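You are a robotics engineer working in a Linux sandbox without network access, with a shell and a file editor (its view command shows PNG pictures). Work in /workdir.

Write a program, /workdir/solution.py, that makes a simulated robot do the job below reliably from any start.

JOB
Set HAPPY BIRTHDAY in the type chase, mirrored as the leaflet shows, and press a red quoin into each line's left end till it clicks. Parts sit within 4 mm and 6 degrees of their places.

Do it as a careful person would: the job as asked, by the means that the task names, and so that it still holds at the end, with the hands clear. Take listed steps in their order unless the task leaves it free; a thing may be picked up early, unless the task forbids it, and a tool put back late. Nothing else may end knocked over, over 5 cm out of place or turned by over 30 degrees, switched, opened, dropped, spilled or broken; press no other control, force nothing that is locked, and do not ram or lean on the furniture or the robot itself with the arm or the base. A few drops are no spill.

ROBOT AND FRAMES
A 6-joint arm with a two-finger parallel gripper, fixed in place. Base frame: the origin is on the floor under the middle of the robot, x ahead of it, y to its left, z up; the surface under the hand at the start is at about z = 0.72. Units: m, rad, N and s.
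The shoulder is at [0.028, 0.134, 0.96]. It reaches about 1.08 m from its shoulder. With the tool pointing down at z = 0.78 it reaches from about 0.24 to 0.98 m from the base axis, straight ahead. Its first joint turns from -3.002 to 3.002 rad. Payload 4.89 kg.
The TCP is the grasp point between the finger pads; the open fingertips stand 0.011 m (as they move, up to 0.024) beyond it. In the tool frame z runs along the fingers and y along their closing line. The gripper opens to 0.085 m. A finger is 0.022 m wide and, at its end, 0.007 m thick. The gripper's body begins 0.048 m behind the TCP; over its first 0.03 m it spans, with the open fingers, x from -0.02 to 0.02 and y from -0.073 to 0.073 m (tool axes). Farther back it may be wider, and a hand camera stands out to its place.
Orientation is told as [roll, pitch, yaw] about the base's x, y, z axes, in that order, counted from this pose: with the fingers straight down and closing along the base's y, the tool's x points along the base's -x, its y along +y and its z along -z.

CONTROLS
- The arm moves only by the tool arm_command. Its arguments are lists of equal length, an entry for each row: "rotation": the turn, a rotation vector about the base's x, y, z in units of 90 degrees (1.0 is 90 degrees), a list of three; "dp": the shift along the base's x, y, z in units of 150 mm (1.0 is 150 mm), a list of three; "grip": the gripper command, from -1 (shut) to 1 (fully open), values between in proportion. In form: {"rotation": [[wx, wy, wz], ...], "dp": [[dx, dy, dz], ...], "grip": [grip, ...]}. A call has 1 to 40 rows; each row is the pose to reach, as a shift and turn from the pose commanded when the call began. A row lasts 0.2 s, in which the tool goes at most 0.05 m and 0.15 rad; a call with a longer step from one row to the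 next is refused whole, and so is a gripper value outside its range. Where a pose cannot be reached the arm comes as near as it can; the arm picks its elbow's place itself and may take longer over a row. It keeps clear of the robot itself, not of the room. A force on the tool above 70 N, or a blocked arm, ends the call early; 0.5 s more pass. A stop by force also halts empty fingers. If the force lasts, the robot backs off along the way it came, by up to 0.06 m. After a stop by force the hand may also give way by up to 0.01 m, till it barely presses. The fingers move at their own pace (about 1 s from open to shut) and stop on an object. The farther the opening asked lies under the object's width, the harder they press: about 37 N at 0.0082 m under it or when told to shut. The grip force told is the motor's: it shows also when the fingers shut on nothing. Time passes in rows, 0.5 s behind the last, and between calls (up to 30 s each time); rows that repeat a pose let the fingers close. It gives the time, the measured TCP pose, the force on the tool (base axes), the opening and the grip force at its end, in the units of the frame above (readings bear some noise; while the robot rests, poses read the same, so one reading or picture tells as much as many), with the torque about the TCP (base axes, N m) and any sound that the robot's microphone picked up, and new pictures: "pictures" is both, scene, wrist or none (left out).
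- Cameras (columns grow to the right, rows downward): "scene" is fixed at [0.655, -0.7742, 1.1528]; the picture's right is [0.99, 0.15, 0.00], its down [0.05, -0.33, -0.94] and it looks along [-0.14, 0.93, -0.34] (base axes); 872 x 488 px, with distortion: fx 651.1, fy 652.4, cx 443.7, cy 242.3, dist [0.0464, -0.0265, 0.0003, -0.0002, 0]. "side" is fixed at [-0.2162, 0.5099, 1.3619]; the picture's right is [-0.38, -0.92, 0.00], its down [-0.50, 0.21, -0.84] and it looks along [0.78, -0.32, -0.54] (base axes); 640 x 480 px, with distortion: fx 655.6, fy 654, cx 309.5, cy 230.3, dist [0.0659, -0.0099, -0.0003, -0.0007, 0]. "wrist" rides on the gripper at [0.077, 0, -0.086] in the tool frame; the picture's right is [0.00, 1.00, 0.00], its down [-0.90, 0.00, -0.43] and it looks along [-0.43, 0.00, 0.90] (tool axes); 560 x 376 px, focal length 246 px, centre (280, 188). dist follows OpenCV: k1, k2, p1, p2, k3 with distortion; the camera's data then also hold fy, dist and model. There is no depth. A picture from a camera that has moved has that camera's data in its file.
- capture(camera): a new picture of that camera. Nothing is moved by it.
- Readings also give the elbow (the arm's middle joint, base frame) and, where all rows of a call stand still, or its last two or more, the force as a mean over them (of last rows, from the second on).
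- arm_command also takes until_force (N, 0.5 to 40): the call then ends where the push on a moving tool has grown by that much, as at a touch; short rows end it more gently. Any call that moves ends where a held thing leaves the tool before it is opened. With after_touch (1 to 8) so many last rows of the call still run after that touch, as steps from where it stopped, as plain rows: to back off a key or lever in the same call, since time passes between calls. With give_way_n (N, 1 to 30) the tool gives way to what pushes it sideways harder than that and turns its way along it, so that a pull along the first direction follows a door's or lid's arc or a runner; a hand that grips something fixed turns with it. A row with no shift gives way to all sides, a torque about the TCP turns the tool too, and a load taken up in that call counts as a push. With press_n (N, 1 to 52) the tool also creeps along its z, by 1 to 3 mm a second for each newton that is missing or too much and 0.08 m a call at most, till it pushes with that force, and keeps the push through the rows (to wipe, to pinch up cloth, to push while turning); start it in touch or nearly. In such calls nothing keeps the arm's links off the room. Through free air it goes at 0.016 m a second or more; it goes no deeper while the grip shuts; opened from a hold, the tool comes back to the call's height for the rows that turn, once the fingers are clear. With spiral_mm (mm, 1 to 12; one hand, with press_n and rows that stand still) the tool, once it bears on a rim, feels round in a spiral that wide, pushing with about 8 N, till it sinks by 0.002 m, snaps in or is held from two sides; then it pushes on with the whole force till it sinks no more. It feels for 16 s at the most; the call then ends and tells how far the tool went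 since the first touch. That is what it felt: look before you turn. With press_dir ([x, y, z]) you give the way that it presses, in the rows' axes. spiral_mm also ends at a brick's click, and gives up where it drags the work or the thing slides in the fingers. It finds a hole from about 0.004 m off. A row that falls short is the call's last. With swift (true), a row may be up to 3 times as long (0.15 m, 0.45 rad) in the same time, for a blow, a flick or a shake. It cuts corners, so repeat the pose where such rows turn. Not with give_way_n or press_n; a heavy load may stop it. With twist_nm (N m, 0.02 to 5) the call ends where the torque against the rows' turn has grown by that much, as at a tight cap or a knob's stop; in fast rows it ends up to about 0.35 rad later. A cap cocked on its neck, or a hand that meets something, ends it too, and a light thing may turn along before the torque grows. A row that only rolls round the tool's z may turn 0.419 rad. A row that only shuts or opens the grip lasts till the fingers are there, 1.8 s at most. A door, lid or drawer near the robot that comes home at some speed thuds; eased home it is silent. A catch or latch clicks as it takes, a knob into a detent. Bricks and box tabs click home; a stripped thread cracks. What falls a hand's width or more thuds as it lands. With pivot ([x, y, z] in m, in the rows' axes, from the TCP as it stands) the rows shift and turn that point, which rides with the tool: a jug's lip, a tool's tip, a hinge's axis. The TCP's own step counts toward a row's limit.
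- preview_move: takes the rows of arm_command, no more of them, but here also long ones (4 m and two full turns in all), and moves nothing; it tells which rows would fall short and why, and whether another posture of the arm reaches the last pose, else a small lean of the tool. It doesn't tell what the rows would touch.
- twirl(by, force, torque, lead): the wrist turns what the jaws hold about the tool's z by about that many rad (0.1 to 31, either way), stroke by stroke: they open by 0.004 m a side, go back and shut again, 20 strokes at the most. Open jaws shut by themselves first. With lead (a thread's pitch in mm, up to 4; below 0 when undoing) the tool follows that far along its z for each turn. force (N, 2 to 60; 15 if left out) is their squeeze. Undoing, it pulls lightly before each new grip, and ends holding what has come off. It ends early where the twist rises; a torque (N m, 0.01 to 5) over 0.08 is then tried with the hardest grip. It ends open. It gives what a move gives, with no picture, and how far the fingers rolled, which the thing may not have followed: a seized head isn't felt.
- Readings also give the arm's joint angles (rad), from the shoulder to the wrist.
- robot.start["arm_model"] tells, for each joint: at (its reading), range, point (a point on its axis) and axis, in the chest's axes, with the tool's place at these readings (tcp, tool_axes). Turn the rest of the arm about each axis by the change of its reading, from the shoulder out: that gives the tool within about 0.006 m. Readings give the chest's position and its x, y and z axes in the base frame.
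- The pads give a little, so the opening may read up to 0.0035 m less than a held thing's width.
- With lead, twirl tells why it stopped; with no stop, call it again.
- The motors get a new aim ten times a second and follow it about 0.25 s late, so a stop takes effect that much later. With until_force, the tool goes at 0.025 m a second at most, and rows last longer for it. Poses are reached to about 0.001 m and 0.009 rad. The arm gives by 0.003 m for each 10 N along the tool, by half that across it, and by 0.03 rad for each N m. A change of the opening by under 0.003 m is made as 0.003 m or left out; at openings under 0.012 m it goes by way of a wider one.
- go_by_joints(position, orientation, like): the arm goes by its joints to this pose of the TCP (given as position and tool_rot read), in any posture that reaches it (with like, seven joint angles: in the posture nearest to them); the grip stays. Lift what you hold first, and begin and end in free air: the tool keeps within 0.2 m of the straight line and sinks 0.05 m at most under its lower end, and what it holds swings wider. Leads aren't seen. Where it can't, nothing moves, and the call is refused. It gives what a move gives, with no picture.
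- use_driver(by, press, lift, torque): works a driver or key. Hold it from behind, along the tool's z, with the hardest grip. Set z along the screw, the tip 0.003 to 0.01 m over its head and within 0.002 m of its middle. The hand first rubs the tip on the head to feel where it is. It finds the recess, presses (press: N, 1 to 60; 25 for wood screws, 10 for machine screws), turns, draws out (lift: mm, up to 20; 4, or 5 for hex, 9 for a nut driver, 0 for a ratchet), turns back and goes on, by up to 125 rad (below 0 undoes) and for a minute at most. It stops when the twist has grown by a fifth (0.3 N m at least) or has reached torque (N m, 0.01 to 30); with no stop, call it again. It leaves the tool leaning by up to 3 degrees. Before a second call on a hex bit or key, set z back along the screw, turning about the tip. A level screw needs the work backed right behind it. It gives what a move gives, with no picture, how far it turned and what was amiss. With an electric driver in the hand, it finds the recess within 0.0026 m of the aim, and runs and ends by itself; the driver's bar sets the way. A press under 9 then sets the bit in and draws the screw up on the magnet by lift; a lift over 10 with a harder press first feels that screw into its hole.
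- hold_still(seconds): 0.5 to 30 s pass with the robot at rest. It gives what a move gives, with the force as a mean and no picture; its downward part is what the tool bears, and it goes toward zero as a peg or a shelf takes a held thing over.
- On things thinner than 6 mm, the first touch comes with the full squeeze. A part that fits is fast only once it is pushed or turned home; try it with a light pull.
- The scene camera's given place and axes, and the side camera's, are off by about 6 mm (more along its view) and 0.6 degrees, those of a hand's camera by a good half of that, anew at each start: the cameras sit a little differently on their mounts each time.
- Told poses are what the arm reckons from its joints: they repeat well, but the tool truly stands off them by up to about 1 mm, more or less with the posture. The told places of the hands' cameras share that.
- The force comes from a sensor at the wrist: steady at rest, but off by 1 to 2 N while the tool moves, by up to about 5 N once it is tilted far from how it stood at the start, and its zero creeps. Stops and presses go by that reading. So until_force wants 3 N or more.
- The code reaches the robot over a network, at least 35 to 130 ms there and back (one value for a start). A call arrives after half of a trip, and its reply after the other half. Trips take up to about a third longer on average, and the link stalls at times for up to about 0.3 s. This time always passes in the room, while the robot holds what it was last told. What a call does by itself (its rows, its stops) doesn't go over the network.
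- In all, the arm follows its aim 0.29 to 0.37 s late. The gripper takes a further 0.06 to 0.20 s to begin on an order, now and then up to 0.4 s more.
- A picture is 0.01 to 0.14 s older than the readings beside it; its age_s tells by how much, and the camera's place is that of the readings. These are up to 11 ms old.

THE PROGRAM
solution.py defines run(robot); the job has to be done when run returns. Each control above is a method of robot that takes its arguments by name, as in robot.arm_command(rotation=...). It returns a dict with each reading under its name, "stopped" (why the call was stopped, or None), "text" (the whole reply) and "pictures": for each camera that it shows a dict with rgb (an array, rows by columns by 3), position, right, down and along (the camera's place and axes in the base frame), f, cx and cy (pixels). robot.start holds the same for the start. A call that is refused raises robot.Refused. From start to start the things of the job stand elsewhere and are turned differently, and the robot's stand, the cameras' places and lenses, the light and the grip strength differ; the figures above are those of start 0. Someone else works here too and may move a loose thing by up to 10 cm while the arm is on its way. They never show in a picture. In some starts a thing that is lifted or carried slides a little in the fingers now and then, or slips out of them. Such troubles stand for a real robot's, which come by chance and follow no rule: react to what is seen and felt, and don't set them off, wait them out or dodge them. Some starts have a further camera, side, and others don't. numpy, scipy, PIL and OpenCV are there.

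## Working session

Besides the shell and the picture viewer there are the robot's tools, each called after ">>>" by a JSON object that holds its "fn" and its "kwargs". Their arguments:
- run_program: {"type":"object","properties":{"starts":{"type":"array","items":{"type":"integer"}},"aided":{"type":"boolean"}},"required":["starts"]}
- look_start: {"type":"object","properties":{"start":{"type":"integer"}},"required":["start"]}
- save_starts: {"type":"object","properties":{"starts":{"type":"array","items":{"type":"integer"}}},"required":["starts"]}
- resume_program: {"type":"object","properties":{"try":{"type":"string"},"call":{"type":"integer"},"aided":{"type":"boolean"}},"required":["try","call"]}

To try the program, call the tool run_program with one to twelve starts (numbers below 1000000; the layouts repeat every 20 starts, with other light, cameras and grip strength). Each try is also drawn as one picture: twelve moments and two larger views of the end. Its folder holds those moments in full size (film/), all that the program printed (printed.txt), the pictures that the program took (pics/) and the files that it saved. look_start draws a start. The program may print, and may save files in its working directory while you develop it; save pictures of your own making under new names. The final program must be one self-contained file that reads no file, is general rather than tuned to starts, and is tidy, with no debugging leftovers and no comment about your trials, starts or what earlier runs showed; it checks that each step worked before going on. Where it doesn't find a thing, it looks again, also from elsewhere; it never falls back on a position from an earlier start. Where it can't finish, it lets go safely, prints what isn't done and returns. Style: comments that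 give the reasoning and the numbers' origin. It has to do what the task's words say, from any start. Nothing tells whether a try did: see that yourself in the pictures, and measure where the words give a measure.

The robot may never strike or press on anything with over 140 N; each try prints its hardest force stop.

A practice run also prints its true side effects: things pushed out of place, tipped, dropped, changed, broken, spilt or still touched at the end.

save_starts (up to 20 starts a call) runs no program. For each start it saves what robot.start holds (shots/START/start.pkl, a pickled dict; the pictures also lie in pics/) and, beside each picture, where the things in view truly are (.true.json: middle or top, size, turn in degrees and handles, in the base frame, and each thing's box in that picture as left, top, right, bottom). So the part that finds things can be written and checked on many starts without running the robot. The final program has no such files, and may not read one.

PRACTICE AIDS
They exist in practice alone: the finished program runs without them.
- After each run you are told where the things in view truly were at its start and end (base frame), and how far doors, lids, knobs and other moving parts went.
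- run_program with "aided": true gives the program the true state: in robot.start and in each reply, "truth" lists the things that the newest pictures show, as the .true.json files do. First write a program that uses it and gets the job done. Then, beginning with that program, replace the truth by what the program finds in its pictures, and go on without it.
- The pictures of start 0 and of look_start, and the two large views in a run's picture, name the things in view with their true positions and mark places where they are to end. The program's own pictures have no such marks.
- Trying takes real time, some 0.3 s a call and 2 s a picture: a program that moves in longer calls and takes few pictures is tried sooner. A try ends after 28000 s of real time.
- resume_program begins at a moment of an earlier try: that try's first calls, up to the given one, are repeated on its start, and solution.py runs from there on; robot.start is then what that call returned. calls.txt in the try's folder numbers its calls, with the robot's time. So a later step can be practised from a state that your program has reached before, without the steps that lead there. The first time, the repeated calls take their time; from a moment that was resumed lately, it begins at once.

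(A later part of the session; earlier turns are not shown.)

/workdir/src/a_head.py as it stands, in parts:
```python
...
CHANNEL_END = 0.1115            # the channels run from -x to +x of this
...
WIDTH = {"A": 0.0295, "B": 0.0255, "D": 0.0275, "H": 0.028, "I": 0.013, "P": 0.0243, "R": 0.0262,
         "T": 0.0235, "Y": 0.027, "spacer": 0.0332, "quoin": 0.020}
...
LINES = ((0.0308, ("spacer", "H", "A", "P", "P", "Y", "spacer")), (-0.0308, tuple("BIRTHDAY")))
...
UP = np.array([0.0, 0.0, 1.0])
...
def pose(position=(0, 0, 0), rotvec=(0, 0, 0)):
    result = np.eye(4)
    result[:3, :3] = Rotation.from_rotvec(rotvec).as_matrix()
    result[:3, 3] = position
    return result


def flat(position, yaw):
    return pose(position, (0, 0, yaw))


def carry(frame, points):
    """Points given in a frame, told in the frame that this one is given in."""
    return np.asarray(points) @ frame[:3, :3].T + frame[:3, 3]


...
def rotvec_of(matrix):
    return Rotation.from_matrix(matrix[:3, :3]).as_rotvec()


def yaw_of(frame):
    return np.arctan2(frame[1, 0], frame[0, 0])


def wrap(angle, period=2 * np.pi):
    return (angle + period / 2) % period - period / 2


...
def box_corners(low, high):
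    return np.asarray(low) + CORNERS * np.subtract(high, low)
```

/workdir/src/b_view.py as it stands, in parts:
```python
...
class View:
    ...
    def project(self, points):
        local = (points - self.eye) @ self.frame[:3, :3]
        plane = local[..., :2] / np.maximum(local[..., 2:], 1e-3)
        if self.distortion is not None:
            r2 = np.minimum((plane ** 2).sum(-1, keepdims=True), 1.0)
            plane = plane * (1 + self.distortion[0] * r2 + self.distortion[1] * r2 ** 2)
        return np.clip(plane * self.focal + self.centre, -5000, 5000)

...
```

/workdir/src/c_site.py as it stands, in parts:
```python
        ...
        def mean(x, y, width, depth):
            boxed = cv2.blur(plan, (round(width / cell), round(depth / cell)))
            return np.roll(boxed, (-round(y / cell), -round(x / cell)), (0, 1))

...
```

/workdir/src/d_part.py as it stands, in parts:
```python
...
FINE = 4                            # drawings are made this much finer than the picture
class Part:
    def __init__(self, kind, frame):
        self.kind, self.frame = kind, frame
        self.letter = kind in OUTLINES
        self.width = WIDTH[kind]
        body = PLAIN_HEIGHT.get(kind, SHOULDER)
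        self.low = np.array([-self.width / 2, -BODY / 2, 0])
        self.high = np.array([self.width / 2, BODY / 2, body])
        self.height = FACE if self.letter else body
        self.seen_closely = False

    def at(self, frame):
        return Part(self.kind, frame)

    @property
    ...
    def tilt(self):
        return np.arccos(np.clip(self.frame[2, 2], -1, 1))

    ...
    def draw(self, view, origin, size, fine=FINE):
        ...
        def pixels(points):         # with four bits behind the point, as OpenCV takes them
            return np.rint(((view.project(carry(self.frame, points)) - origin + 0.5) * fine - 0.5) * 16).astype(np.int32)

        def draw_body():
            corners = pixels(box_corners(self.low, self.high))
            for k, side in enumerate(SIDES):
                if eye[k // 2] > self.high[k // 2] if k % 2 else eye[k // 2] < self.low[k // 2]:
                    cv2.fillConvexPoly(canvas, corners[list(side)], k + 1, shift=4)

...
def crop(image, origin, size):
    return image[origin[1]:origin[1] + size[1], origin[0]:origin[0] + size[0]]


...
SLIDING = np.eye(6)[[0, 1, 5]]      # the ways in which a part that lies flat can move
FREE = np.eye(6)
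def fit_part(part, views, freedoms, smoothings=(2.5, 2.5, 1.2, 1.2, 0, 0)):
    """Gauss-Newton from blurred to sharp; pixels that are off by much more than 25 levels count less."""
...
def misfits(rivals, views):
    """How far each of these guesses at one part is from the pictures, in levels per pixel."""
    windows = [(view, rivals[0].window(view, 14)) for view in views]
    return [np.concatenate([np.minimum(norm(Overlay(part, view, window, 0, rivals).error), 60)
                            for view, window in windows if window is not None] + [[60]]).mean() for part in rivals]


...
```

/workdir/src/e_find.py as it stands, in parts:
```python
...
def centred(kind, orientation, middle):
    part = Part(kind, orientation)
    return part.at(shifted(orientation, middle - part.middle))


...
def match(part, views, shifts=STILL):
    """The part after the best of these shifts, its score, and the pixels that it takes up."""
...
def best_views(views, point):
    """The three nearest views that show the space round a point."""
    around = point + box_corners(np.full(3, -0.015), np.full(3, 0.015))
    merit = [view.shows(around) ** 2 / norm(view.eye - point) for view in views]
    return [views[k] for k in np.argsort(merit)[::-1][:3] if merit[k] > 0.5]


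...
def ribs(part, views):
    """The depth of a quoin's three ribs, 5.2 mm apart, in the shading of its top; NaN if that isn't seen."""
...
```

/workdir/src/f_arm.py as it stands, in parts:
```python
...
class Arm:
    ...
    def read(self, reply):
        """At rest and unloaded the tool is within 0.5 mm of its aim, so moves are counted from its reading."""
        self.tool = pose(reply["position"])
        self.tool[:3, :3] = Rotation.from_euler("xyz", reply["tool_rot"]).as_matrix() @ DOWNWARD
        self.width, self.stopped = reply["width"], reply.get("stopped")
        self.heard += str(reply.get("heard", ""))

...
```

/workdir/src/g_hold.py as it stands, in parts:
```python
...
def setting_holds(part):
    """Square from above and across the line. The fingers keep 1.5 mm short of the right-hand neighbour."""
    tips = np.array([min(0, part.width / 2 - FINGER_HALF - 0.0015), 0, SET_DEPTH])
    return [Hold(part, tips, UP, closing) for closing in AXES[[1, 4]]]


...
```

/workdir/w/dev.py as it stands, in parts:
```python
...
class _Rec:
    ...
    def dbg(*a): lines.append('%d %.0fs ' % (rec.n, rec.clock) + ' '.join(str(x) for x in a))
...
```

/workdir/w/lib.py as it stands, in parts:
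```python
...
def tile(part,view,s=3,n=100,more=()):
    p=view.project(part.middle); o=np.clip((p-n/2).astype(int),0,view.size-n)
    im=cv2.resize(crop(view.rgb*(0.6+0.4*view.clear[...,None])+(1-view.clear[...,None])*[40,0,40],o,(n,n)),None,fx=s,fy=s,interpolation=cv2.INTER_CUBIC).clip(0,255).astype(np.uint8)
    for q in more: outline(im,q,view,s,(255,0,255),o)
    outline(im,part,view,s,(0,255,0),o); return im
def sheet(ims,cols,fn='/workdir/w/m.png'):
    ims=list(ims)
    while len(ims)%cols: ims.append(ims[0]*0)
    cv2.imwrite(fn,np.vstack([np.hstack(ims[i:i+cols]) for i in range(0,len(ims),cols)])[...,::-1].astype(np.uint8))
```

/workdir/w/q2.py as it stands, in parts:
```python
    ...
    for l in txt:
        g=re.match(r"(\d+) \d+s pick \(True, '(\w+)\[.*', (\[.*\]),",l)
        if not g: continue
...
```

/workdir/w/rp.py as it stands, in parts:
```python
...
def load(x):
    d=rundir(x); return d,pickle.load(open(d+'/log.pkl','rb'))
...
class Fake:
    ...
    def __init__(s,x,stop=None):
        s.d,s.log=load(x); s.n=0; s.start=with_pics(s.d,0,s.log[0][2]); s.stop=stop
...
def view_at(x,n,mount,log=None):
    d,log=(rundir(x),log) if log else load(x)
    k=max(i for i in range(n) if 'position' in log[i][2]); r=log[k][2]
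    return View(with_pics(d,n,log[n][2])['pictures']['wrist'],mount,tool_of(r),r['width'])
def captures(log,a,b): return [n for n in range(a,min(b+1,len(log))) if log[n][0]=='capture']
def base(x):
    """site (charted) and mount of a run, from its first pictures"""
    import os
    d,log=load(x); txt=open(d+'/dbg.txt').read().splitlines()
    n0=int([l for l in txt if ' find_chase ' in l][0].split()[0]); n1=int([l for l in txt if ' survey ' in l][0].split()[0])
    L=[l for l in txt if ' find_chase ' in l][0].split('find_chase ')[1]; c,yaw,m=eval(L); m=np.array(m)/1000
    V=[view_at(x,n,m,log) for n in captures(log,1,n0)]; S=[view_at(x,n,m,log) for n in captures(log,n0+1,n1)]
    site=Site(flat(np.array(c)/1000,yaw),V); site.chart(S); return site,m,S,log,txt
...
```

```bash
cd /workdir/runs && sed -n '/^4[89][0-9] /,$p' 010_start222/dbg.txt | cut -c1-210 | head -70; tail -1 010_start222/dbg.txt
```

```text
485 574s pick (True, 'quoin[457, 713, 739] yaw32 tilt0', [-2.5, 0.0, 35.1], 35.8)
490 578s track_chase ([332.1, 609.8], np.float64(-0.1), -0.4, np.float64(0.3))
493 584s seat ([-100.7, 30.8], [-100.8, 30.6, -8.5])
494 586s slide [-101.8, 30.5, -7.7]
497 588s track_chase ([331.8, 609.5], np.float64(-0.06), '', np.float64(0.0))
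497 588s leave ('quoin', [-1.0, -0.4], np.float64(0.2))
502 600s PRINT quoin: the arm stopped short (None)
516 614s inspect (2, 2)
522 619s inspect (2, 2)
522 619s look_again ('quoin[231, 641, 744] yaw180 tilt0', 'quoin[232, 641, 744] yaw180 tilt0*')
522 619s PRINT quoin: moving it to get a grip for setting
526 619s pick (False, 'quoin[232, 641, 744] yaw180 tilt0*', [5.0, 0.0, 36.1], 0.0)
533 628s PRINT quoin: the part doesn't come up
547 641s inspect (2, 2)
553 646s inspect (2, 2)
553 646s look_again ('quoin[230, 641, 744] yaw-0 tilt0', 'quoin[231, 641, 744] yaw-0 tilt0*')
560 654s pick (True, 'quoin[231, 641, 744] yaw-0 tilt0', [-2.5, 0.0, 35.1], 35.8)
564 657s PRINT quoin: the part has slid in the fingers
571 666s put_down quoin[143, 625, 739] yaw0 tilt0
577 669s inspect (2, 2)
577 669s look_again ('quoin[143, 625, 739] yaw0 tilt0', 'quoin[142, 626, 739] yaw0 tilt0*')
584 678s pick (True, 'quoin[142, 626, 739] yaw0 tilt0', [-2.5, 0.0, 35.1], 35.8)
589 682s track_chase ([331.9, 609.7], np.float64(-0.04), 0.1, np.float64(0.3))
592 687s seat ([-100.7, 30.8], [-101.1, 30.4, -8.0])
593 688s slide [-101.8, 30.6, -8.1]
596 691s track_chase ([331.9, 609.7], np.float64(-0.06), '', np.float64(0.0))
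596 691s leave ('quoin', [-1.0, -0.7], np.float64(0.3))
601 702s PRINT quoin: the arm stopped short (None)
614 714s inspect (2, 2)
620 719s inspect (2, 2)
620 719s look_again ('quoin[232, 641, 744] yaw0 tilt0', 'quoin[232, 641, 744] yaw-0 tilt0*')
620 719s PRINT quoin: moving it to get a grip for setting
628 732s PRINT quoin: the part doesn't come up
643 748s inspect (2, 2)
649 754s inspect (2, 2)
649 754s look_again ('quoin[232, 641, 744] yaw0 tilt0', 'quoin[232, 641, 744] yaw0 tilt0*')
656 762s pick (True, 'quoin[232, 641, 744] yaw0 tilt0', [-2.5, 0.0, 35.1], 35.8)
660 764s PRINT quoin: the part has slid in the fingers
667 774s put_down quoin[143, 625, 739] yaw0 tilt0
673 777s inspect (2, 2)
673 777s look_again ('quoin[143, 625, 739] yaw0 tilt0', 'quoin[143, 625, 739] yaw0 tilt0*')
680 785s pick (True, 'quoin[143, 625, 739] yaw0 tilt0', [-2.5, 0.0, 35.1], 35.8)
685 788s track_chase ([331.9, 610.2], np.float64(-0.12), 1.2, np.float64(0.1))
700 808s PRINT quoin: the part doesn't go into the channel
707 817s put_down quoin[143, 625, 739] yaw-0 tilt0
713 821s inspect (2, 2)
713 821s look_again ('quoin[143, 625, 739] yaw-0 tilt0', 'quoin[143, 625, 739] yaw-0 tilt0*')
720 829s pick (True, 'quoin[143, 625, 739] yaw-0 tilt0', [-2.5, 0.0, 35.1], 35.8)
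725 832s track_chase ([331.9, 610.1], np.float64(-0.07), 1.1, np.float64(0.1))
740 852s PRINT quoin: the part doesn't go into the channel
747 862s put_down quoin[143, 625, 739] yaw-0 tilt0
753 865s inspect (2, 2)
753 865s look_again ('quoin[143, 625, 739] yaw-0 tilt0', 'quoin[142, 625, 739] yaw-0 tilt0*')
760 873s pick (True, 'quoin[142, 625, 739] yaw-0 tilt0', [-2.5, 0.0, 35.1], 35.8)
765 877s track_chase ([331.9, 610.2], np.float64(-0.12), 1.3, np.float64(0.2))
780 897s PRINT quoin: the part doesn't go into the channel
787 906s put_down quoin[143, 625, 739] yaw0 tilt0
793 909s inspect (2, 2)
793 909s look_again ('quoin[143, 625, 739] yaw0 tilt0', 'quoin[143, 625, 739] yaw0 tilt0*')
800 917s pick (True, 'quoin[143, 625, 739] yaw0 tilt0', [-2.5, 0.0, 35.1], 35.8)
805 921s PRINT quoin: the part has slid in the fingers
805 921s PRINT Not done: quoin didn't succeed. Still to be set: quoin, quoin.
808 928s real 1578 cpu 68
808 928s real 1578 cpu 68
```

View /workdir/runs/010_start228/film.png

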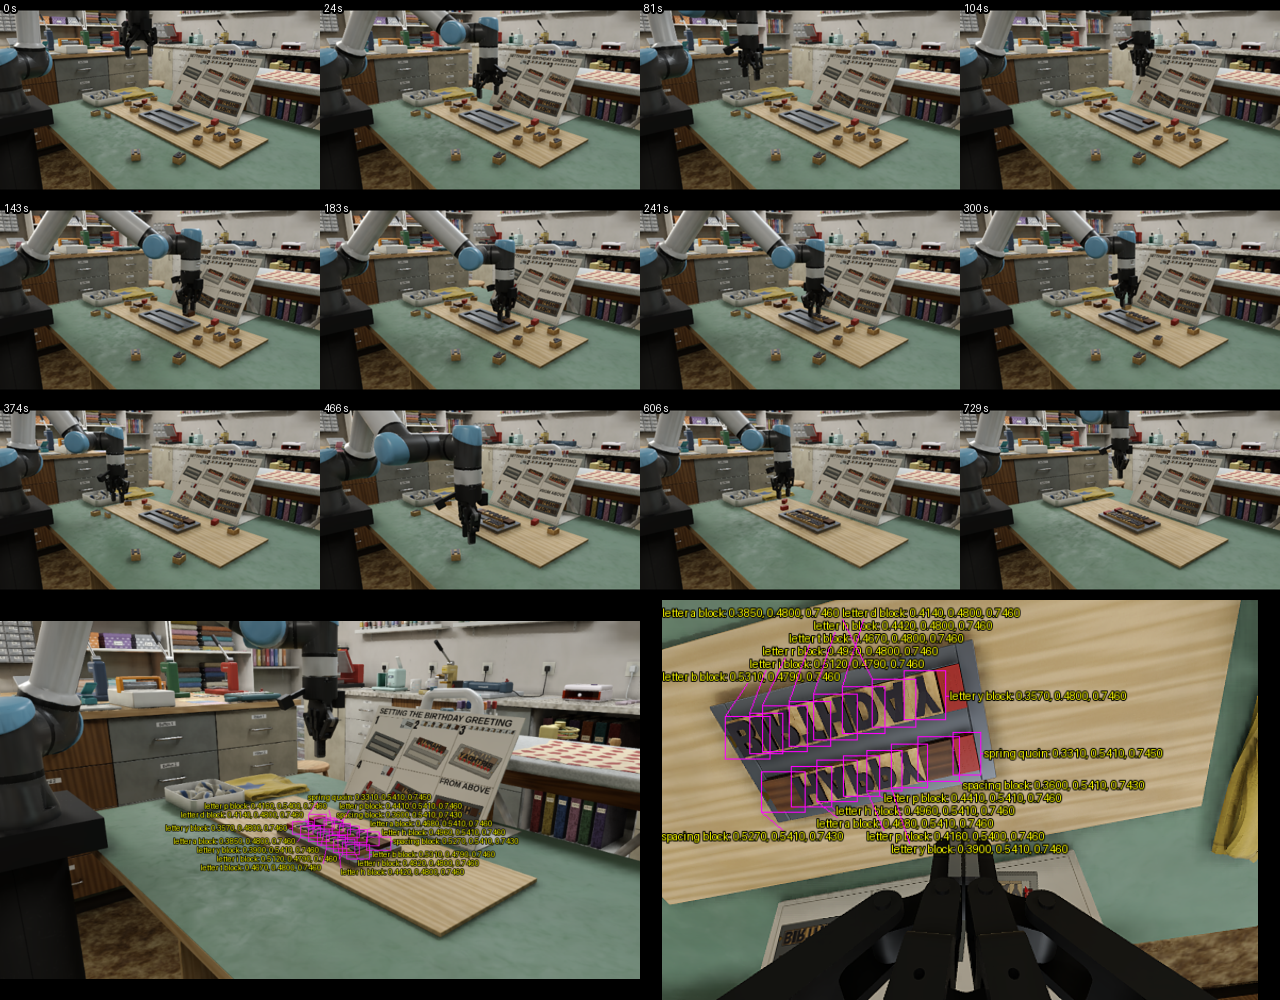

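```bash
cd /workdir/w && cat > c.py <<'E'
from rp import *
# c.py START a b : list calls
d,log=load(sys.argv[1])
for n in range(int(sys.argv[2]),min(int(sys.argv[3])+1,len(log))):
    name,k,r=log[n]
    if name in('capture',): print(n,name); continue
    if name=='preview_move': print(n,name,'would fall short' in r, str(r.get('would fall short',''))[:150]); continue
    print(n,len(k.get('dp',[])),'dp',(np.array(k['dp'][-1])*150).round(1) if 'dp' in k else '', {a:b for a,b in k.items() if a not in('dp','rotation','grip')},'->',(np.array(r['position'])*1000).round(1),np.round(r['tool_rot'],2),'F',np.round(r['wrist_force'],1),'w%.1f'%(r['width']*1000),'t%.0f'%r['clock'],r.get('stopped') or '',r.get('heard',''))
E
python c.py 222 492 503; python c.py 222 526 534; grep -h -B1 -A1 set_quoin ../runs/010_start22[358]/dbg.txt | cut -c1-170
```

```text
492 10 dp [ -0.5  -0.2 -16.8] {'until_force': 4} -> [228.8 640.7 770.4] [ 0.   -0.   -3.14] F [-0.3  1.4  1.3] w35.8 t582 stopped in row 8: the force on the tool changed by as much as was asked; the commanded pose now lies on the row's line, as far along as the tool got 
493 2 dp [0.  0.  0.7] {} -> [229.1 640.6 770.4] [ 0.   -0.01 -3.14] F [-2.8  1.8  1.3] w35.8 t584  
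494 8 dp [-3.8  0.   0. ] {'until_force': 3} -> [228.  640.6 771.1] [ 0.   -0.   -3.14] F [1.2 0.9 0.6] w35.8 t586 stopped in row 7: the force on the tool changed by as much as was asked; the commanded pose now lies on the row's line, as far along as the tool got 
495 2 dp [0. 0. 0.] {} -> [227.9 640.6 771.1] [ 0.   -0.   -3.14] F [0.4 1.  0.7] w45.1 t587  
496 2 dp [ 0.  0. 40.] {} -> [228.  640.5 811. ] [ 0.   -0.   -3.14] F [-0.3  0.9 -0.4] w45.1 t588  
497 capture
498 2 dp [0. 0. 0.] {} -> [228.  640.5 811. ] [ 0.   -0.   -3.14] F [-0.1  0.9 -0.6] w0.0 t590  
499 2 dp [  1.4  -0.5 -28.2] {} -> [229.4 640.2 782.9] [ 0.   -0.   -3.14] F [0.2 0.8 0.6] w0.0 t591  
500 20 dp [  0.    0.  -19.3] {'until_force': 36} -> [229.4 640.6 778.8] [-0.    0.    3.14] F [-2.  -6.5 33.2] w0.0 t596  snap
501 10 dp [ 0.   0.  -8.7] {'until_force': 36} -> [229.6 640.9 778.7] [-0.01  0.   -3.14] F [-4.9 -9.2 52.8] w0.0 t599  
502 3 dp [ 0.  0. 50.] {} -> [229.2 639.8 804.5] [ 0.    0.   -3.14] F [-0.1  0.2 -0.2] w0.0 t600  
503 2 dp [0.  0.  9.3] {} -> [229.  639.5 814. ] [ 0.    0.   -3.14] F [ 0.4  0.9 -0.3] w0.0 t601  
526 preview_move True row 6, 7 (row 6: joint 6 at its end (1 is at the shoulder); short by 0.003 m and 1.187 rad; another posture of the arm reaches the last pose)
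527 preview_move False 
528 preview_move False 
529 3 dp [-42.7 -30.  -31.5] {} -> [226.6 640.5 797.2] [ 0.   -0.   -0.01] F [0.7 1.3 0. ] w54.4 t622  
530 2 dp [ 0.3  0.4 -3.4] {} -> [226.8 641.9 794.1] [-0.  0.  0.] F [0.4 0.7 1.1] w54.4 t623  
531 8 dp [  0.1  -1.  -24.3] {'until_force': 6} -> [226.4 640.6 769.8] [-0.  0.  0.] F [-0.4  0.7  0.7] w54.4 t625  
532 2 dp [0. 0. 0.] {} -> [227.3 641.  769.8] [-0.  0.  0.] F [ 0.1 -0.3  0.8] w35.8 t626  
533 5 dp [ 0.  0. 12.] {'until_force': 12} -> [227.3 640.9 770.5] [-0.  0.  0.] F [-1.9 -2.5  8.4] w35.8 t628 stopped in row 4: the force on the tool changed by as much as was asked; the commanded pose now lies on the row's line, as far along as the tool got pop
534 2 dp [0. 0. 0.] {} -> [227.2 640.8 769.8] [-0.  0.  0.] F [ 0.4 -0.1  0.5] w45.1 t629  
528 643s leave ('quoin', [-0.7, -0.4], np.float64(0.5))
532 652s set_quoin ('snap', -87.9)
538 656s inspect (1, 1)
--
557 679s leave ('quoin', [-0.8, 0.5], np.float64(-1.5))
561 688s set_quoin ('snap', -89.6)
573 697s PRINT Not done: out of place in the last look: quoin, R. Still to be set: nothing.
--
755 694s leave ('quoin', [-0.7, -0.1], np.float64(0.3))
759 703s set_quoin ('snap', -87.2)
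765 707s inspect (1, 1)
--
784 730s leave ('quoin', [-0.9, 0.7], np.float64(-0.1))
788 739s set_quoin ('snap', -89.2)
800 748s PRINT Not done: out of place in the last look: quoin. Still to be set: nothing.
--
540 637s leave ('quoin', [2.4, -0.3], np.float64(0.3))
544 646s set_quoin ('snap', -87.8)
550 650s inspect (2, 1)
--
600 706s leave ('quoin', [-0.4, 0.2], np.float64(0.4))
604 715s set_quoin ('snap', -88.4)
616 724s PRINT Not done: out of place in the last look: quoin. Still to be set: nothing.
```

```bash
cd /workdir/w && cat > ih.py <<'E'
from rp import *
import re,warnings; warnings.simplefilter('ignore')
# in-hand pictures: ih.py START [all]
ims=[]
for x in sys.argv[1:]:
    d,log=load(x); txt=open(d+'/dbg.txt').read().splitlines()
    c,yaw,m=eval([l for l in txt if ' find_chase ' in l][0].split('find_chase ')[1]); m=np.array(m)/1000
    for i,l in enumerate(txt):
        g=re.match(r"(\d+) \d+s pick \(True, '(\w+)\[.*', (\[.*\]),",l)
        if not g or 'put_down' in txt[i+1] or 'slipped' in txt[i+1]: continue
        bad='PRINT' in txt[i+1] or 'PRINT' in txt[i+2]
        n=captures(log,int(g[1]),9999)[0]; v=view_at(x,n,m,log); p=Part(g[2],np.eye(4)); best=None
        for h in setting_holds(p):
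            q=p.at(v.tool@np.linalg.inv(h.tool))
            if abs(wrap(yaw_of(q.frame)-yaw))<1: best=q
        ax=v.tool[:3,:3]; F=np.array([np.r_[ax[:,0],0,0,0],np.r_[0,0,0,ax[:,1]],np.r_[ax[:,2],0,0,0]])
        a=fit_part(best,[v],F[:1]); b=fit_part(a,[v],F[:2]); e=fit_part(b,[v],F)
        f=lambda b:'x %.1f z %.1f pitch %.1f'%((b.middle-best.middle)@ax[:,0]*1000,(b.middle-best.middle)@ax[:,2]*1000,np.degrees(rotvec_of(b.frame@np.linalg.inv(best.frame))@ax[:,1]))
        print(x,n,g[2],'BAD' if bad else '','x only %.1f |'%((a.middle-best.middle)@ax[:,0]*1000),f(b),'|',f(e),np.round(misfits([best,a,b,e],[v]),1))
        if bad:
            im=tile(best,v,2,130); cv2.putText(im,'%s %d'%(x,n),(2,14),0,0.5,(255,255,0)); ims.append(im)
sheet(ims,4)
E
python ih.py 222 223 225 228 | awk '/BAD|quoin|spacer/'
```

```text
222 75 spacer  x only -0.1 | x -0.6 z -0.0 pitch 4.6 | x 0.6 z -2.1 pitch 9.8 [11.6 11.5 11.3 11.3]
222 176 P BAD x only -2.2 | x -2.3 z 0.0 pitch -0.4 | x -2.6 z 0.4 pitch -0.7 [19.7 11.  11.  10.9]
222 252 spacer  x only -1.0 | x -1.0 z -0.0 pitch 0.4 | x -1.7 z 1.1 pitch -2.0 [13.6 11.5 11.5 11.1]
222 490 quoin  x only -0.4 | x -0.6 z -0.0 pitch -7.4 | x -1.8 z 1.6 pitch -5.0 [16.2 14.9 13.8 13.6]
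222 564 quoin BAD x only -2.4 | x -2.4 z -0.0 pitch -4.3 | x -2.0 z -0.5 pitch -4.5 [21.2 14.  13.6 13.5]
222 589 quoin  x only -0.0 | x -0.4 z 0.0 pitch -9.6 | x -1.0 z 0.9 pitch -7.7 [16.5 16.5 14.6 14.4]
222 660 quoin BAD x only -2.0 | x -2.0 z -0.0 pitch -2.8 | x -3.1 z 1.7 pitch -2.1 [18.3 12.7 11.8 11.7]
222 685 quoin BAD x only -1.3 | x -1.3 z -0.0 pitch -2.7 | x -3.3 z 3.1 pitch -1.7 [15.5 12.8 12.  11.5]
222 725 quoin BAD x only -1.2 | x -1.2 z -0.0 pitch -2.5 | x -3.4 z 3.5 pitch -0.9 [14.6 11.9 11.5 11.2]
222 765 quoin BAD x only -1.3 | x -1.3 z -0.0 pitch -3.3 | x -3.3 z 3.1 pitch -2.1 [15.4 12.9 11.8 11.4]
222 805 quoin BAD x only -2.2 | x -2.3 z 0.0 pitch -2.4 | x -3.8 z 2.5 pitch -1.2 [18.5 12.4 11.9 11.5]
223 74 spacer  x only 0.4 | x -0.6 z 0.0 pitch 7.8 | x -1.4 z 1.6 pitch 2.8 [13.7 13.3 12.  12.2]
223 129 A BAD x only -0.3 | x -0.2 z 0.0 pitch 0.4 | x -2.0 z 3.3 pitch 2.3 [15.5 15.2 15.2 15.1]
223 295 spacer  x only 0.9 | x -0.2 z 0.0 pitch 9.7 | x -1.9 z 2.8 pitch 3.5 [14.4 15.  13.2 13.1]
223 521 quoin  x only -1.1 | x -1.5 z 0.0 pitch -7.6 | x -3.5 z 2.8 pitch -2.9 [18.4 14.3 12.5 12.4]
223 550 quoin  x only -0.9 | x -1.3 z 0.0 pitch -8.1 | x -2.0 z 1.2 pitch -5.7 [18.6 14.4 12.9 12.5]
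225 87 spacer  x only 0.8 | x 0.8 z 0.0 pitch 0.8 | x 0.3 z 0.7 pitch -1.4 [13.1 11.8 11.9 11.7]
225 237 spacer  x only -1.0 | x -1.3 z 0.0 pitch 3.2 | x -1.3 z 0.1 pitch 3.3 [14.6 12.4 12.3 12.3]
225 374 H BAD x only -2.0 | x -1.7 z -0.0 pitch 2.4 | x -2.3 z 1.2 pitch 2.7 [22.5 14.5 13.6 13.4]
225 748 quoin  x only -0.3 | x -0.6 z -0.0 pitch -7.1 | x -1.3 z 1.0 pitch -5.1 [16.3 15.1 13.4 13.4]
225 777 quoin  x only -1.3 | x -1.5 z 0.0 pitch -7.0 | x 0.1 z -2.1 pitch -10.4 [18.1 13.9 12.9 13.2]
228 119 spacer  x only 0.2 | x -0.9 z -0.0 pitch 9.4 | x 0.4 z -2.4 pitch 13.5 [9.9 9.8 8.7 8.5]
228 275 spacer  x only 0.1 | x -0.5 z 0.0 pitch 6.9 | x -0.3 z -0.3 pitch 7.0 [11.9 11.8 10.6 10.6]
228 501 quoin BAD x only -1.5 | x -1.6 z 0.0 pitch -1.5 | x -3.6 z 3.2 pitch -0.7 [14.3  9.6  9.1  8.8]
228 526 quoin  x only -0.9 | x -0.9 z 0.0 pitch -0.9 | x -3.2 z 3.7 pitch -0.3 [13.3 10.8 10.6 10.2]
228 562 quoin BAD x only -0.4 | x -0.4 z 0.0 pitch 0.3 | x -3.3 z 4.0 pitch -0.1 [12.5 11.7 11.6  9.8]
228 590 quoin  x only -0.3 | x -0.6 z 0.0 pitch -8.1 | x -2.3 z 2.5 pitch -3.4 [13.5 12.6 11.4 11. ]
```

View /workdir/w/m.png

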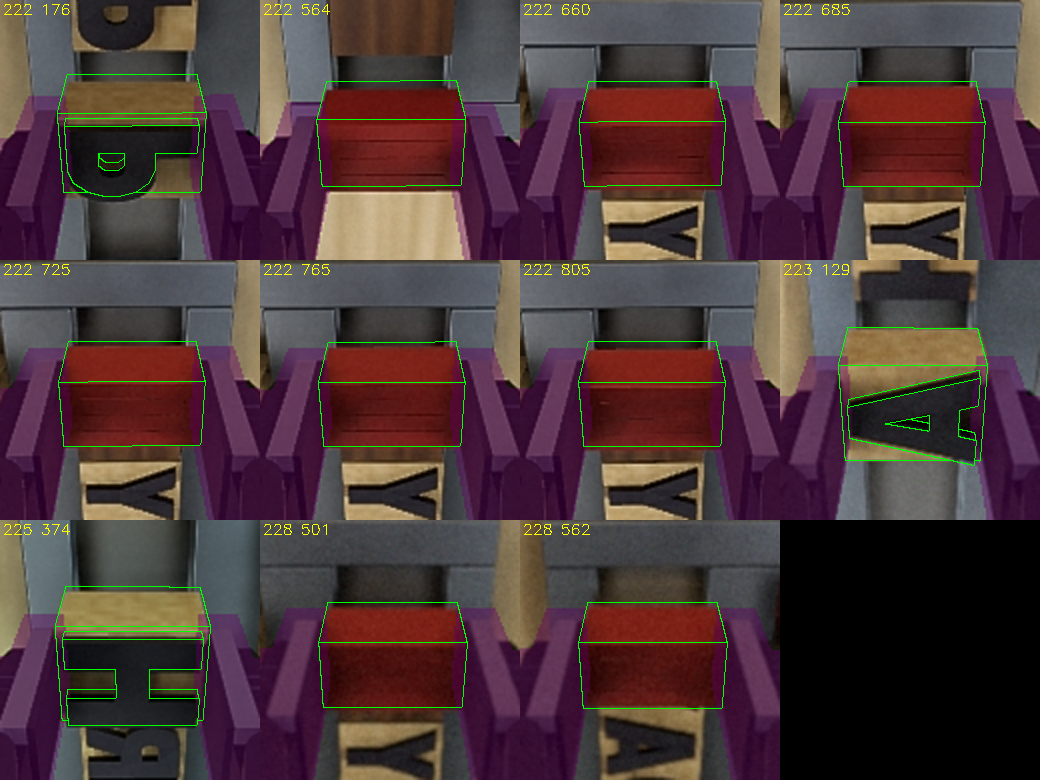

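```bash
cd /workdir/w && python - <<'E'
import json,glob
for s in (2,5):
  d=json.load(open(glob.glob(f'/workdir/shots/{s}/**/*scene*.true.json',recursive=True)[0])); d=d if isinstance(d,list) else d.get('things',d)
  for t in d:
    if 'letter' not in t['name'] or ' i ' in t['name']: print(t)
E
cat > qq.py <<'E'
from rp import *
import re,warnings; warnings.simplefilter('ignore')
ims=[]
for x in ('222','228','225','223'):
    d,log=load(x); txt=open(d+'/dbg.txt').read().splitlines()
    c,yaw,m=eval([l for l in txt if ' find_chase ' in l][0].split('find_chase ')[1]); m=np.array(m)/1000
    for l in [l for l in txt if "look_again ('quoin" in l][:2]:
        n=int(l.split()[0]); g=re.search(r", 'quoin(\[.*\]) yaw(-?\d+)",l)
        p=centred('quoin',flat((0,0,0),np.radians(int(g[2]))),np.array(eval(g[1]))/1000)
        V=[view_at(x,k,m,log) for k in captures(log,n-5,n)]
        p=fit_part(p,V,SLIDING)
        for v in V:
            o=np.clip((v.project(p.middle)-35).astype(int),0,v.size-70)
            im=cv2.resize(crop(v.rgb,o,(70,70)),None,fx=4,fy=4,interpolation=cv2.INTER_CUBIC).clip(0,255).astype(np.uint8)
            for q in (v.project(p.corners)-o+0.5)*4-0.5: cv2.circle(im,tuple(int(round(a)) for a in q),1,(0,255,0),-1)
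            ims.append(im)
sheet(ims,4)
E
python qq.py
```

```text
{'name': 'spacing block', 'centre': [0.081, 0.63, 0.738], 'size': [0.033, 0.036, 0.019], 'yaw': 0.0, 'tilt': 0, 'foot_top_z': [0.729, 0.748], 'box': [453, 235, 472, 247]}
{'name': 'spacing block', 'centre': [0.168, 0.733, 0.738], 'size': [0.033, 0.036, 0.019], 'yaw': -76.0, 'tilt': 0, 'foot_top_z': [0.729, 0.748], 'box': [507, 241, 528, 256]}
{'name': 'letter i block', 'centre': [0.011, 0.416, 0.732], 'size': [0.013, 0.036, 0.023], 'yaw': -15.0, 'tilt': 0, 'foot_top_z': [0.72, 0.743], 'box': [359, 240, 376, 250]}
{'name': 'spring quoin', 'centre': [0.458, 0.714, 0.739], 'size': [0.02, 0.036, 0.021], 'yaw': -148.0, 'tilt': 0, 'foot_top_z': [0.729, 0.75], 'box': [562, 290, 581, 309]}
{'name': 'spacing block', 'centre': [0.131, 0.53, 0.738], 'size': [0.033, 0.036, 0.019], 'yaw': 0.0, 'tilt': 0, 'foot_top_z': [0.729, 0.748], 'box': [406, 237, 430, 254]}
{'name': 'spacing block', 'centre': [0.243, 0.607, 0.738], 'size': [0.033, 0.036, 0.019], 'yaw': -178.0, 'tilt': 0, 'foot_top_z': [0.729, 0.748], 'box': [472, 243, 498, 260]}
{'name': 'letter i block', 'centre': [0.054, 0.405, 0.741], 'size': [0.013, 0.036, 0.023], 'yaw': 141.0, 'tilt': 0, 'foot_top_z': [0.729, 0.752], 'box': [332, 239, 352, 253]}
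{'name': 'spring quoin', 'centre': [0.546, 0.591, 0.739], 'size': [0.02, 0.036, 0.021], 'yaw': 150.0, 'tilt': 0, 'foot_top_z': [0.729, 0.75], 'box': [592, 299, 620, 317]}
```

View /workdir/w/m.png

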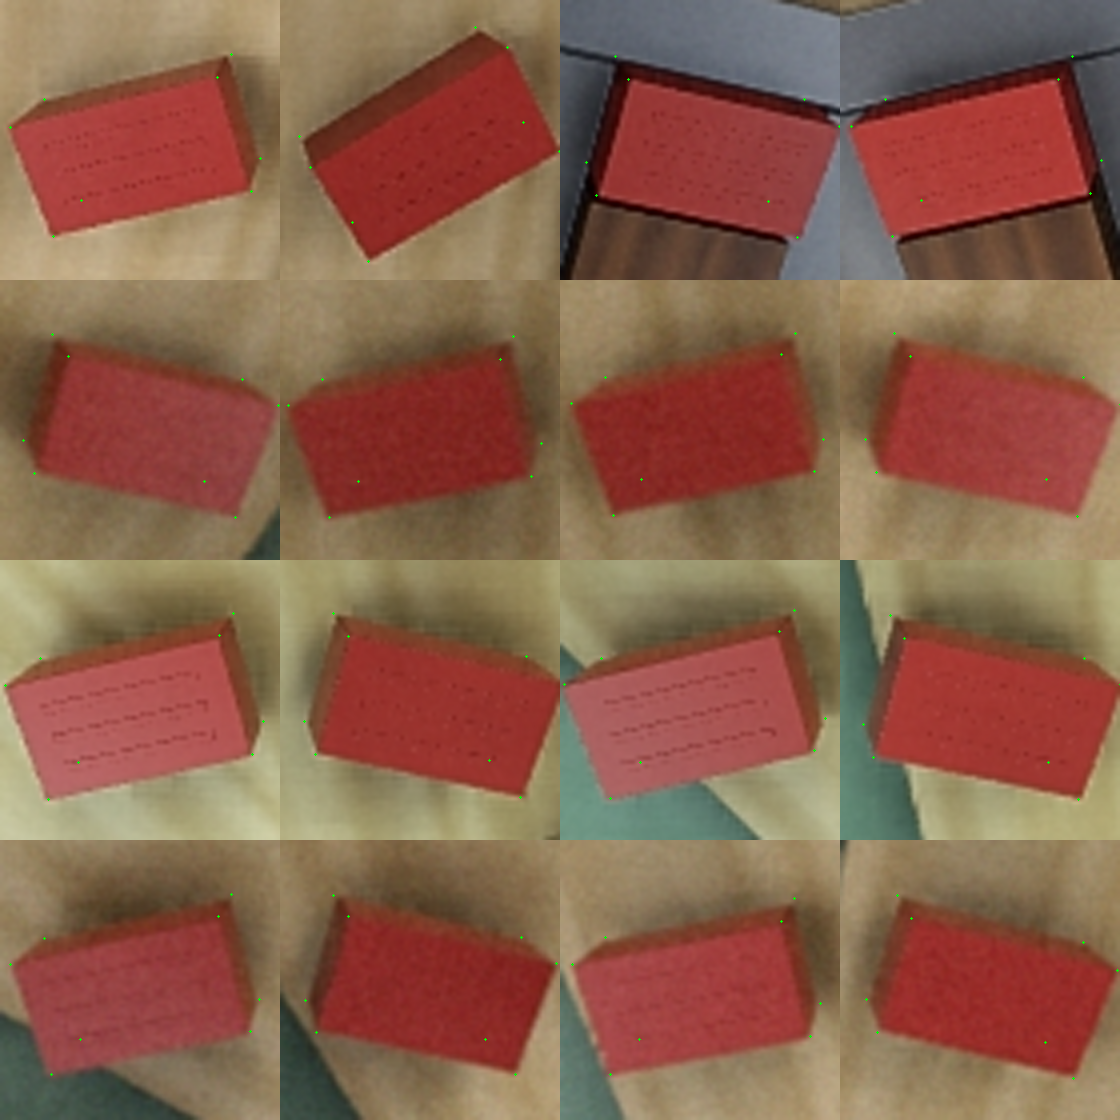

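```bash
cd /workdir/w && cat > qq.py <<'E'
from rp import *
import re,warnings; warnings.simplefilter('ignore')
import collections
res=collections.defaultdict(list)
old=Part.__init__
FOOT=[0,0]
def init(s,kind,frame):
    old(s,kind,frame)
draw0=Part.draw
def draw(s,view,origin,size,fine=FINE):
    lo,hi=s.low.copy(),s.high.copy(); s.low=lo+[0,0,FOOT[0]]; s.high=hi+[0,0,FOOT[1]]
    r=draw0(s,view,origin,size,fine); s.low,s.high=lo,hi; return r
Part.draw=draw
for x in ('222','228','225','223'):
    d,log=load(x); txt=open(d+'/dbg.txt').read().splitlines()
    c,yaw,m=eval([l for l in txt if ' find_chase ' in l][0].split('find_chase ')[1]); m=np.array(m)/1000
    for l in [l for l in txt if "look_again (" in l and 'None' not in l]:
        n=int(l.split()[0]); g=re.search(r", '(\w+)(\[.*\]) yaw(-?\d+) tilt(\d+)",l)
        mid=np.array(eval(g[2]))/1000
        if g[4]!='0' or mid[2]>0.7405 or (g[1] not in('quoin','spacer') and len(res['L'])>14): continue
        p=centred(g[1],flat((0,0,0),np.radians(int(g[3]))),mid); p.frame[2,3]=c[2]/1000-0.015-(0.009 if mid[2]<0.734 else 0)
        V=[view_at(x,k,m,log) for k in captures(log,n-5,n)]
        r=[]
        for f in ((0,0),(0.001,0),(0.002,0),(0.003,0),(0.004,0),(0.002,-0.001),(0.002,0.001)):
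            FOOT[:]=f; q=fit_part(p,V,SLIDING,(1.2,0,0)); r.append(misfits([q],V)[0])
        res[g[1] if g[1] in('quoin','spacer') else 'L'].append(np.array(r)-r[0])
        if g[1]=='quoin':
            FOOT[:]=(0.002,0);q=fit_part(p,V,SLIDING,(1.2,0,0))
            print(x,n,np.round([ribs(centred('quoin',q.frame@pose(rotvec=(0,t,0)),q.middle),V) for t in np.arange(4)*np.pi/2],4))
for k,v in res.items(): print(k,len(v),np.mean(v,0).round(2))
E
python qq.py
```

```text
222 478 [0.013   nan   nan   nan]
222 577 [0.018   nan   nan   nan]
222 673 [0.015   nan   nan   nan]
222 713 [0.011   nan   nan   nan]
222 753 [0.012   nan   nan   nan]
222 793 [0.013   nan   nan   nan]
228 489 [0.01  nan  nan  nan]
228 514 [0.009   nan   nan   nan]
228 550 [0.011   nan   nan   nan]
228 578 [0.022   nan   nan   nan]
225 736 [0.028   nan   nan   nan]
225 765 [0.029   nan   nan   nan]
223 509 [0.025   nan   nan   nan]
223 538 [0.015   nan   nan   nan]
spacer 8 [ 0.   -0.08 -0.15 -0.16 -0.12  0.27 -0.07]
L 15 [ 0.   -0.02 -0.02  0.07  0.18  0.48 -0.19]
quoin 14 [ 0.   -0.19 -0.33 -0.41 -0.41  0.01 -0.17]
```

```bash
cd /workdir/w && cat > qq.py <<'E'
from rp import *
import re,warnings; warnings.simplefilter('ignore')
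import collections
res=collections.defaultdict(list); xs=collections.defaultdict(list); ps=collections.defaultdict(list)
FOOT=[0,0]
draw0=Part.draw
def draw(s,view,origin,size,fine=FINE):
    lo,hi=s.low.copy(),s.high.copy(); s.low=lo+[0,0,FOOT[0]]; s.high=hi+[0,0,FOOT[1]]
    r=draw0(s,view,origin,size,fine); s.low,s.high=lo,hi; return r
Part.draw=draw
for x in ('222','228','225','223'):
    d,log=load(x); txt=open(d+'/dbg.txt').read().splitlines()
    c,yaw,m=eval([l for l in txt if ' find_chase ' in l][0].split('find_chase ')[1]); m=np.array(m)/1000
    for i,l in enumerate(txt):
        g=re.match(r"(\d+) \d+s pick \(True, '(\w+)\[.*', (\[.*\]),",l)
        if not g or 'put_down' in txt[i+1] or 'slipped' in txt[i+1]: continue
        if g[2] not in('quoin','spacer') and x not in('222','228'): continue
        n=captures(log,int(g[1]),9999)[0]; v=view_at(x,n,m,log); p=Part(g[2],np.eye(4))
        for h in setting_holds(p):
            q=p.at(v.tool@np.linalg.inv(h.tool))
            if abs(wrap(yaw_of(q.frame)-yaw))<1: best=q
        ax=v.tool[:3,:3]; F=np.array([np.r_[ax[:,0],0,0,0],np.r_[0,0,0,ax[:,1]]])
        r=[];X=[];P=[]
        for f in ((0,0),(0.001,0),(0.002,0),(0.003,0),(0.004,0),(0.002,-0.001),(0.002,0.001)):
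            FOOT[:]=f; q=fit_part(best,[v],F[:1]); r.append(misfits([q],[v])[0]); X.append((q.middle-best.middle)@ax[:,0]*1000)
            b=fit_part(q,[v],F,(1.2,0,0)); P.append(np.degrees(rotvec_of(b.frame@np.linalg.inv(best.frame))@ax[:,1]))
        k=g[2] if g[2] in('quoin','spacer') else 'L'
        res[k].append(np.array(r)-r[0]); xs[k].append(X); ps[k].append(P)
for k,v in res.items(): print(k,len(v),'misfit',np.mean(v,0).round(2),'\n  x',np.median(xs[k],0).round(2),np.std(xs[k],0).round(2),'\n  pitch',np.mean(ps[k],0).round(1),np.std(ps[k],0).round(1))
print(np.array(xs['quoin'])[:,[0,2]].T.round(1)); print(np.array(xs['L'])[:,[0,1]].T.round(1))
E
python qq.py
```

```text
spacer 8 misfit [ 0.   -0.26 -0.21  0.01  0.16  0.13  0.17] 
  x [ 0.19  0.23  0.3   0.32  0.23 -0.54  1.07] [0.68 0.64 0.66 0.69 0.76 0.76 0.67] 
  pitch [ 5.3  3.   0.9 -1.2 -1.6 -2.9  5.2] [3.8 3.  2.7 3.9 4.5 4.4 2.9]
L 27 misfit [ 0.   -0.17  0.19  0.52  0.37  0.77 -0.12] 
  x [-0.56 -0.4  -0.19 -0.25 -0.39 -0.2  -0.06] [0.61 0.63 0.65 0.65 0.66 0.65 0.65] 
  pitch [0.5 1.7 3.  4.1 4.2 3.6 2.7] [1.7 1.8 1.8 2.1 2.6 2.4 1.1]
quoin 16 misfit [ 0.   -0.9  -1.24 -0.86 -0.28 -0.64 -0.46] 
  x [-1.13 -0.92 -0.51 -0.21 -0.03 -0.96 -0.21] [0.69 0.6  0.56 0.57 0.64 0.59 0.64] 
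  pitch [-4.6 -2.5  0.1  3.1  4.4  4.1 -3.7] [2.9 2.6 1.9 2.8 3.1 3.2 3.3]
[[-0.4 -2.4 -0.  -2.  -1.3 -1.2 -1.3 -2.2 -1.5 -0.9 -0.4 -0.3 -0.3 -1.3 -1.1 -0.9]
 [-0.2 -2.   0.1 -1.2 -0.5 -0.4 -0.5 -1.4 -0.9 -0.2 -0.  -0.1 -0.3 -1.1 -1.1 -0.8]]
[[-0.7 -0.2  0.1 -2.2 -0.8 -0.7 -0.3 -0.8 -0.3 -0.4 -0.5 -0.7 -1.6  0.2 -0.6 -0.2 -0.  -0.3 -0.7 -1.3 -0.  -0.7 -0.6 -1.4  0.9 -0.8  0.2]
 [-0.4 -0.1  0.3 -2.1 -0.6 -0.6 -0.2 -0.6 -0.2 -0.3 -0.4 -0.6 -1.5  0.2 -0.5 -0.2 -0.   0.1 -0.4 -0.9  0.4 -0.6 -0.4 -1.3  1.1 -0.6  0.5]]
```

```bash
cd /workdir/w && sed -n '/^11[0-9] /,/^20[0-9] /p' ../runs/010_start223/dbg.txt | cut -c1-190 | head -24; python c.py 223 129 145
```

```text
112 147s inspect (15, 15)
112 147s look_again ('A[396, 179, 739] yaw116 tilt0', 'A[396, 179, 739] yaw116 tilt0*')
119 157s pick (True, 'A[396, 179, 739] yaw116 tilt0', [0.0, 0.0, 35.1], 36.0)
129 167s track_chase ([595.3, 125.8], np.float64(-44.95), -0.3, np.float64(0.4))
144 190s PRINT A: the part doesn't go into the channel
151 199s put_down A[695, 196, 739] yaw-45 tilt0
157 202s inspect (15, 15)
157 202s look_again ('A[695, 196, 739] yaw-45 tilt0', 'A[695, 196, 739] yaw-45 tilt0*')
164 212s pick (True, 'A[695, 196, 739] yaw-45 tilt0', [0.0, 0.0, 35.1], 36.0)
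169 215s track_chase ([595.6, 126.0], np.float64(-44.94), -1.3, np.float64(0.3))
172 221s seat ([32.3, 30.8], [33.6, 30.7, -9.5])
174 225s slide [35.3, 30.9, -9.8]
177 228s track_chase ([595.4, 125.8], np.float64(-44.9), '', np.float64(0.0))
177 228s leave ('A', [-0.8, -0.1], np.float64(-0.0))
183 232s inspect (14, 14)
183 232s look_again ('P[458, 381, 739] yaw-129 tilt0', 'P[457, 381, 739] yaw-129 tilt0*')
189 244s PRINT P: the fingers shut to 24 mm instead of 36
202 254s inspect (14, 14)
129 capture
130 6 dp [  0.3  -1.5 -19.1] {'until_force': 4} -> [640.5 124.1 781.8] [0.   0.   2.36] F [-0.2 -0.4 -0.8] w36.0 t169  
131 10 dp [ -0.3   0.4 -17. ] {'until_force': 4} -> [640.5 123.9 773. ] [0.   0.   2.36] F [0.1 0.4 0.4] w36.0 t171 stopped in row 7: the force on the tool changed by as much as was asked; the commanded pose now lies on the row's line, as far along as the tool got 
132 2 dp [0. 0. 4.] {} -> [640.5 123.9 777.2] [0.   0.   2.36] F [ 0.2 -0.3 -0.8] w36.0 t172  
133 3 dp [0.2 1.2 4.6] {'until_force': 4} -> [640.  125.5 782.1] [0.   0.   2.36] F [-0.2  0.1 -0.8] w36.0 t174  
134 10 dp [  0.7  -0.4 -17.3] {'until_force': 4} -> [640.5 125.1 773.2] [0.   0.   2.36] F [-0.3 -0.6  0.5] w36.0 t176 stopped in row 7: the force on the tool changed by as much as was asked; the commanded pose now lies on the row's line, as far along as the tool got 
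135 2 dp [0. 0. 4.] {} -> [640.2 124.8 777. ] [0.   0.   2.36] F [-0.1 -0.5 -0.3] w36.0 t177  
136 3 dp [-0.6 -0.8  4.8] {'until_force': 4} -> [640.3 125.1 781.2] [0.   0.   2.36] F [ 0.3 -0.2 -0.6] w36.0 t178  
137 10 dp [ -0.7  -1.1 -16.4] {'until_force': 4} -> [640.4 123.6 773. ] [0.   0.   2.36] F [ 0.1 -0.2  0.1] w36.0 t180 stopped in row 7: the force on the tool changed by as much as was asked; the commanded pose now lies on the row's line, as far along as the tool got 
138 2 dp [0. 0. 4.] {} -> [640.3 124.1 777.1] [0.   0.   2.36] F [ 0.4  0.2 -0.5] w36.0 t182  
139 3 dp [1.  1.6 4.7] {'until_force': 4} -> [640.8 125.5 781.5] [0.   0.   2.36] F [-0.2  0.  -0.4] w36.0 t183  
140 10 dp [  0.5   0.2 -16.7] {'until_force': 4} -> [640.2 125.4 776.6] [0.01 0.   2.36] F [-0.5 -0.2 -0.6] w36.0 t184 stopped in row 5: the force on the tool changed by as much as was asked; the commanded pose now lies on the row's line, as far along as the tool got 
141 2 dp [0. 0. 4.] {} -> [640.4 125.  780.4] [0.01 0.   2.36] F [-1.8 -1.9 -1.8] w36.0 t186  
142 2 dp [-1.4 -1.6  1.4] {'until_force': 4} -> [639.7 123.8 782.6] [0.   0.   2.36] F [ 0.1 -0.1 -0.8] w36.0 t187  
143 10 dp [ -0.7  -0.4 -17.8] {'until_force': 4} -> [639.4 124.6 774.2] [0.   0.   2.36] F [ 0.9  0.7 -0.9] w36.0 t188 stopped in row 6: the force on the tool changed by as much as was asked; the commanded pose now lies on the row's line, as far along as the tool got 
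144 2 dp [0. 0. 4.] {} -> [639.  124.7 778.6] [0.   0.   2.36] F [ 2.2  2.1 -1.8] w36.0 t190  
145 preview_move False 
```

```bash
cd /workdir && python - <<'E'
def sub(f,a,b):
    s=open(f).read(); assert s.count(a)==1,(f,a,s.count(a)); open(f,'w').write(s.replace(a,b))
sub('src/d_part.py','''    def __init__(self, kind, frame):
        self.kind, self.frame = kind, frame
''','''    def __init__(self, kind, frame, sunk=0):
        """`sunk` is how much of its height a channel hides."""
        self.kind, self.frame, self.sunk = kind, frame, sunk
''')
sub('src/d_part.py','''        return Part(self.kind, frame)
''','''        return Part(self.kind, frame, self.sunk)
''')
sub('src/d_part.py','''        def draw_body():
            corners = pixels(box_corners(self.low, self.high))
''','''        def draw_body():            # from above, its outline ends where the foot's chamfer begins
            foot = max(self.sunk, 0.001 if self.letter else 0.002)
            corners = pixels(box_corners(self.low + foot * UP, self.high))
''')
E
cd w; python c.py 223 150 150; cat > qq.py <<'E'
from rp import *
import re,warnings; warnings.simplefilter('ignore')
import collections
out=collections.defaultdict(list)
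for x in ('228','225','223'):
    d,log=load(x); txt=open(d+'/dbg.txt').read().splitlines()
    c,yaw,m=eval([l for l in txt if ' find_chase ' in l][0].split('find_chase ')[1]); m=np.array(m)/1000
    chase=flat(np.array(c)/1000,yaw)
    n=int([l for l in txt if 'Not done' in l][0].split()[0]); V=[view_at(x,k,m,log) for k in captures(log,n-12,n)]
    for sunk in (0,0.01,0.016):
        for y,kinds in LINES:
            e=CHANNEL_END
            for k in kinds+('quoin',):
                xx=e-WIDTH[k]/2 if k!='quoin' else -0.1015; e-=WIDTH[k]
                p=Part(k,chase@flat((xx,y,-0.01),0),sunk); B=best_views(V,p.middle)
                q=fit_part(p,B,FREE); r=np.linalg.inv(p.frame)@q.frame
                out[sunk,k if k in('quoin','spacer') else 'L'].append(np.r_[carry(np.linalg.inv(p.frame),carry(q.frame,(0,0,0.02)))*1000-(0,0,20),np.degrees(rotvec_of(r))])
for k,v in out.items(): print(k,np.mean(v,0).round(1),np.abs(v).max(0).round(1))
E
python qq.py
```

```text
150 2 dp [0. 0. 0.] {} -> [695.  196.  768.1] [0.   0.   2.36] F [ 0.  -0.5  0. ] w54.0 t198  
(0, 'spacer') [ 0.2  0.6  0.2 -0.5  0.   0.3] [1.2 1.1 1.2 2.5 2.9 0.5]
(0, 'L') [ 0.1  0.4  0.4 -1.4  2.4  0.2] [0.7 1.1 1.4 4.8 7.6 2.1]
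(0, 'quoin') [ 1.7  0.6  1.4 -1.2  5.6  0.8] [ 2.8  0.7  2.5  2.6 11.   1.6]
(0.01, 'spacer') [ 0.1 -0.1  1.  -1.7  1.4  0.4] [1.  0.4 1.4 2.7 4.1 0.6]
(0.01, 'L') [ 0.1  0.4  0.5 -1.3  1.1  0.2] [1.  1.1 1.4 5.1 7.4 2.1]
(0.01, 'quoin') [ 1.2  0.4  0.6 -0.8  5.4  0.6] [ 2.   0.7  1.   1.6 11.9  1.4]
(0.016, 'spacer') [ 0.2  0.4  0.7 -2.1  1.1  0.3] [1.1 0.9 1.3 4.4 3.5 0.5]
(0.016, 'L') [ 0.1  0.4  0.4 -1.1  1.4  0.2] [0.9 1.1 1.4 3.9 8.9 2.1]
(0.016, 'quoin') [ 0.9  0.5  0.9 -0.6  0.1  0.5] [1.2 0.7 1.4 1.6 1.1 1.2]
```

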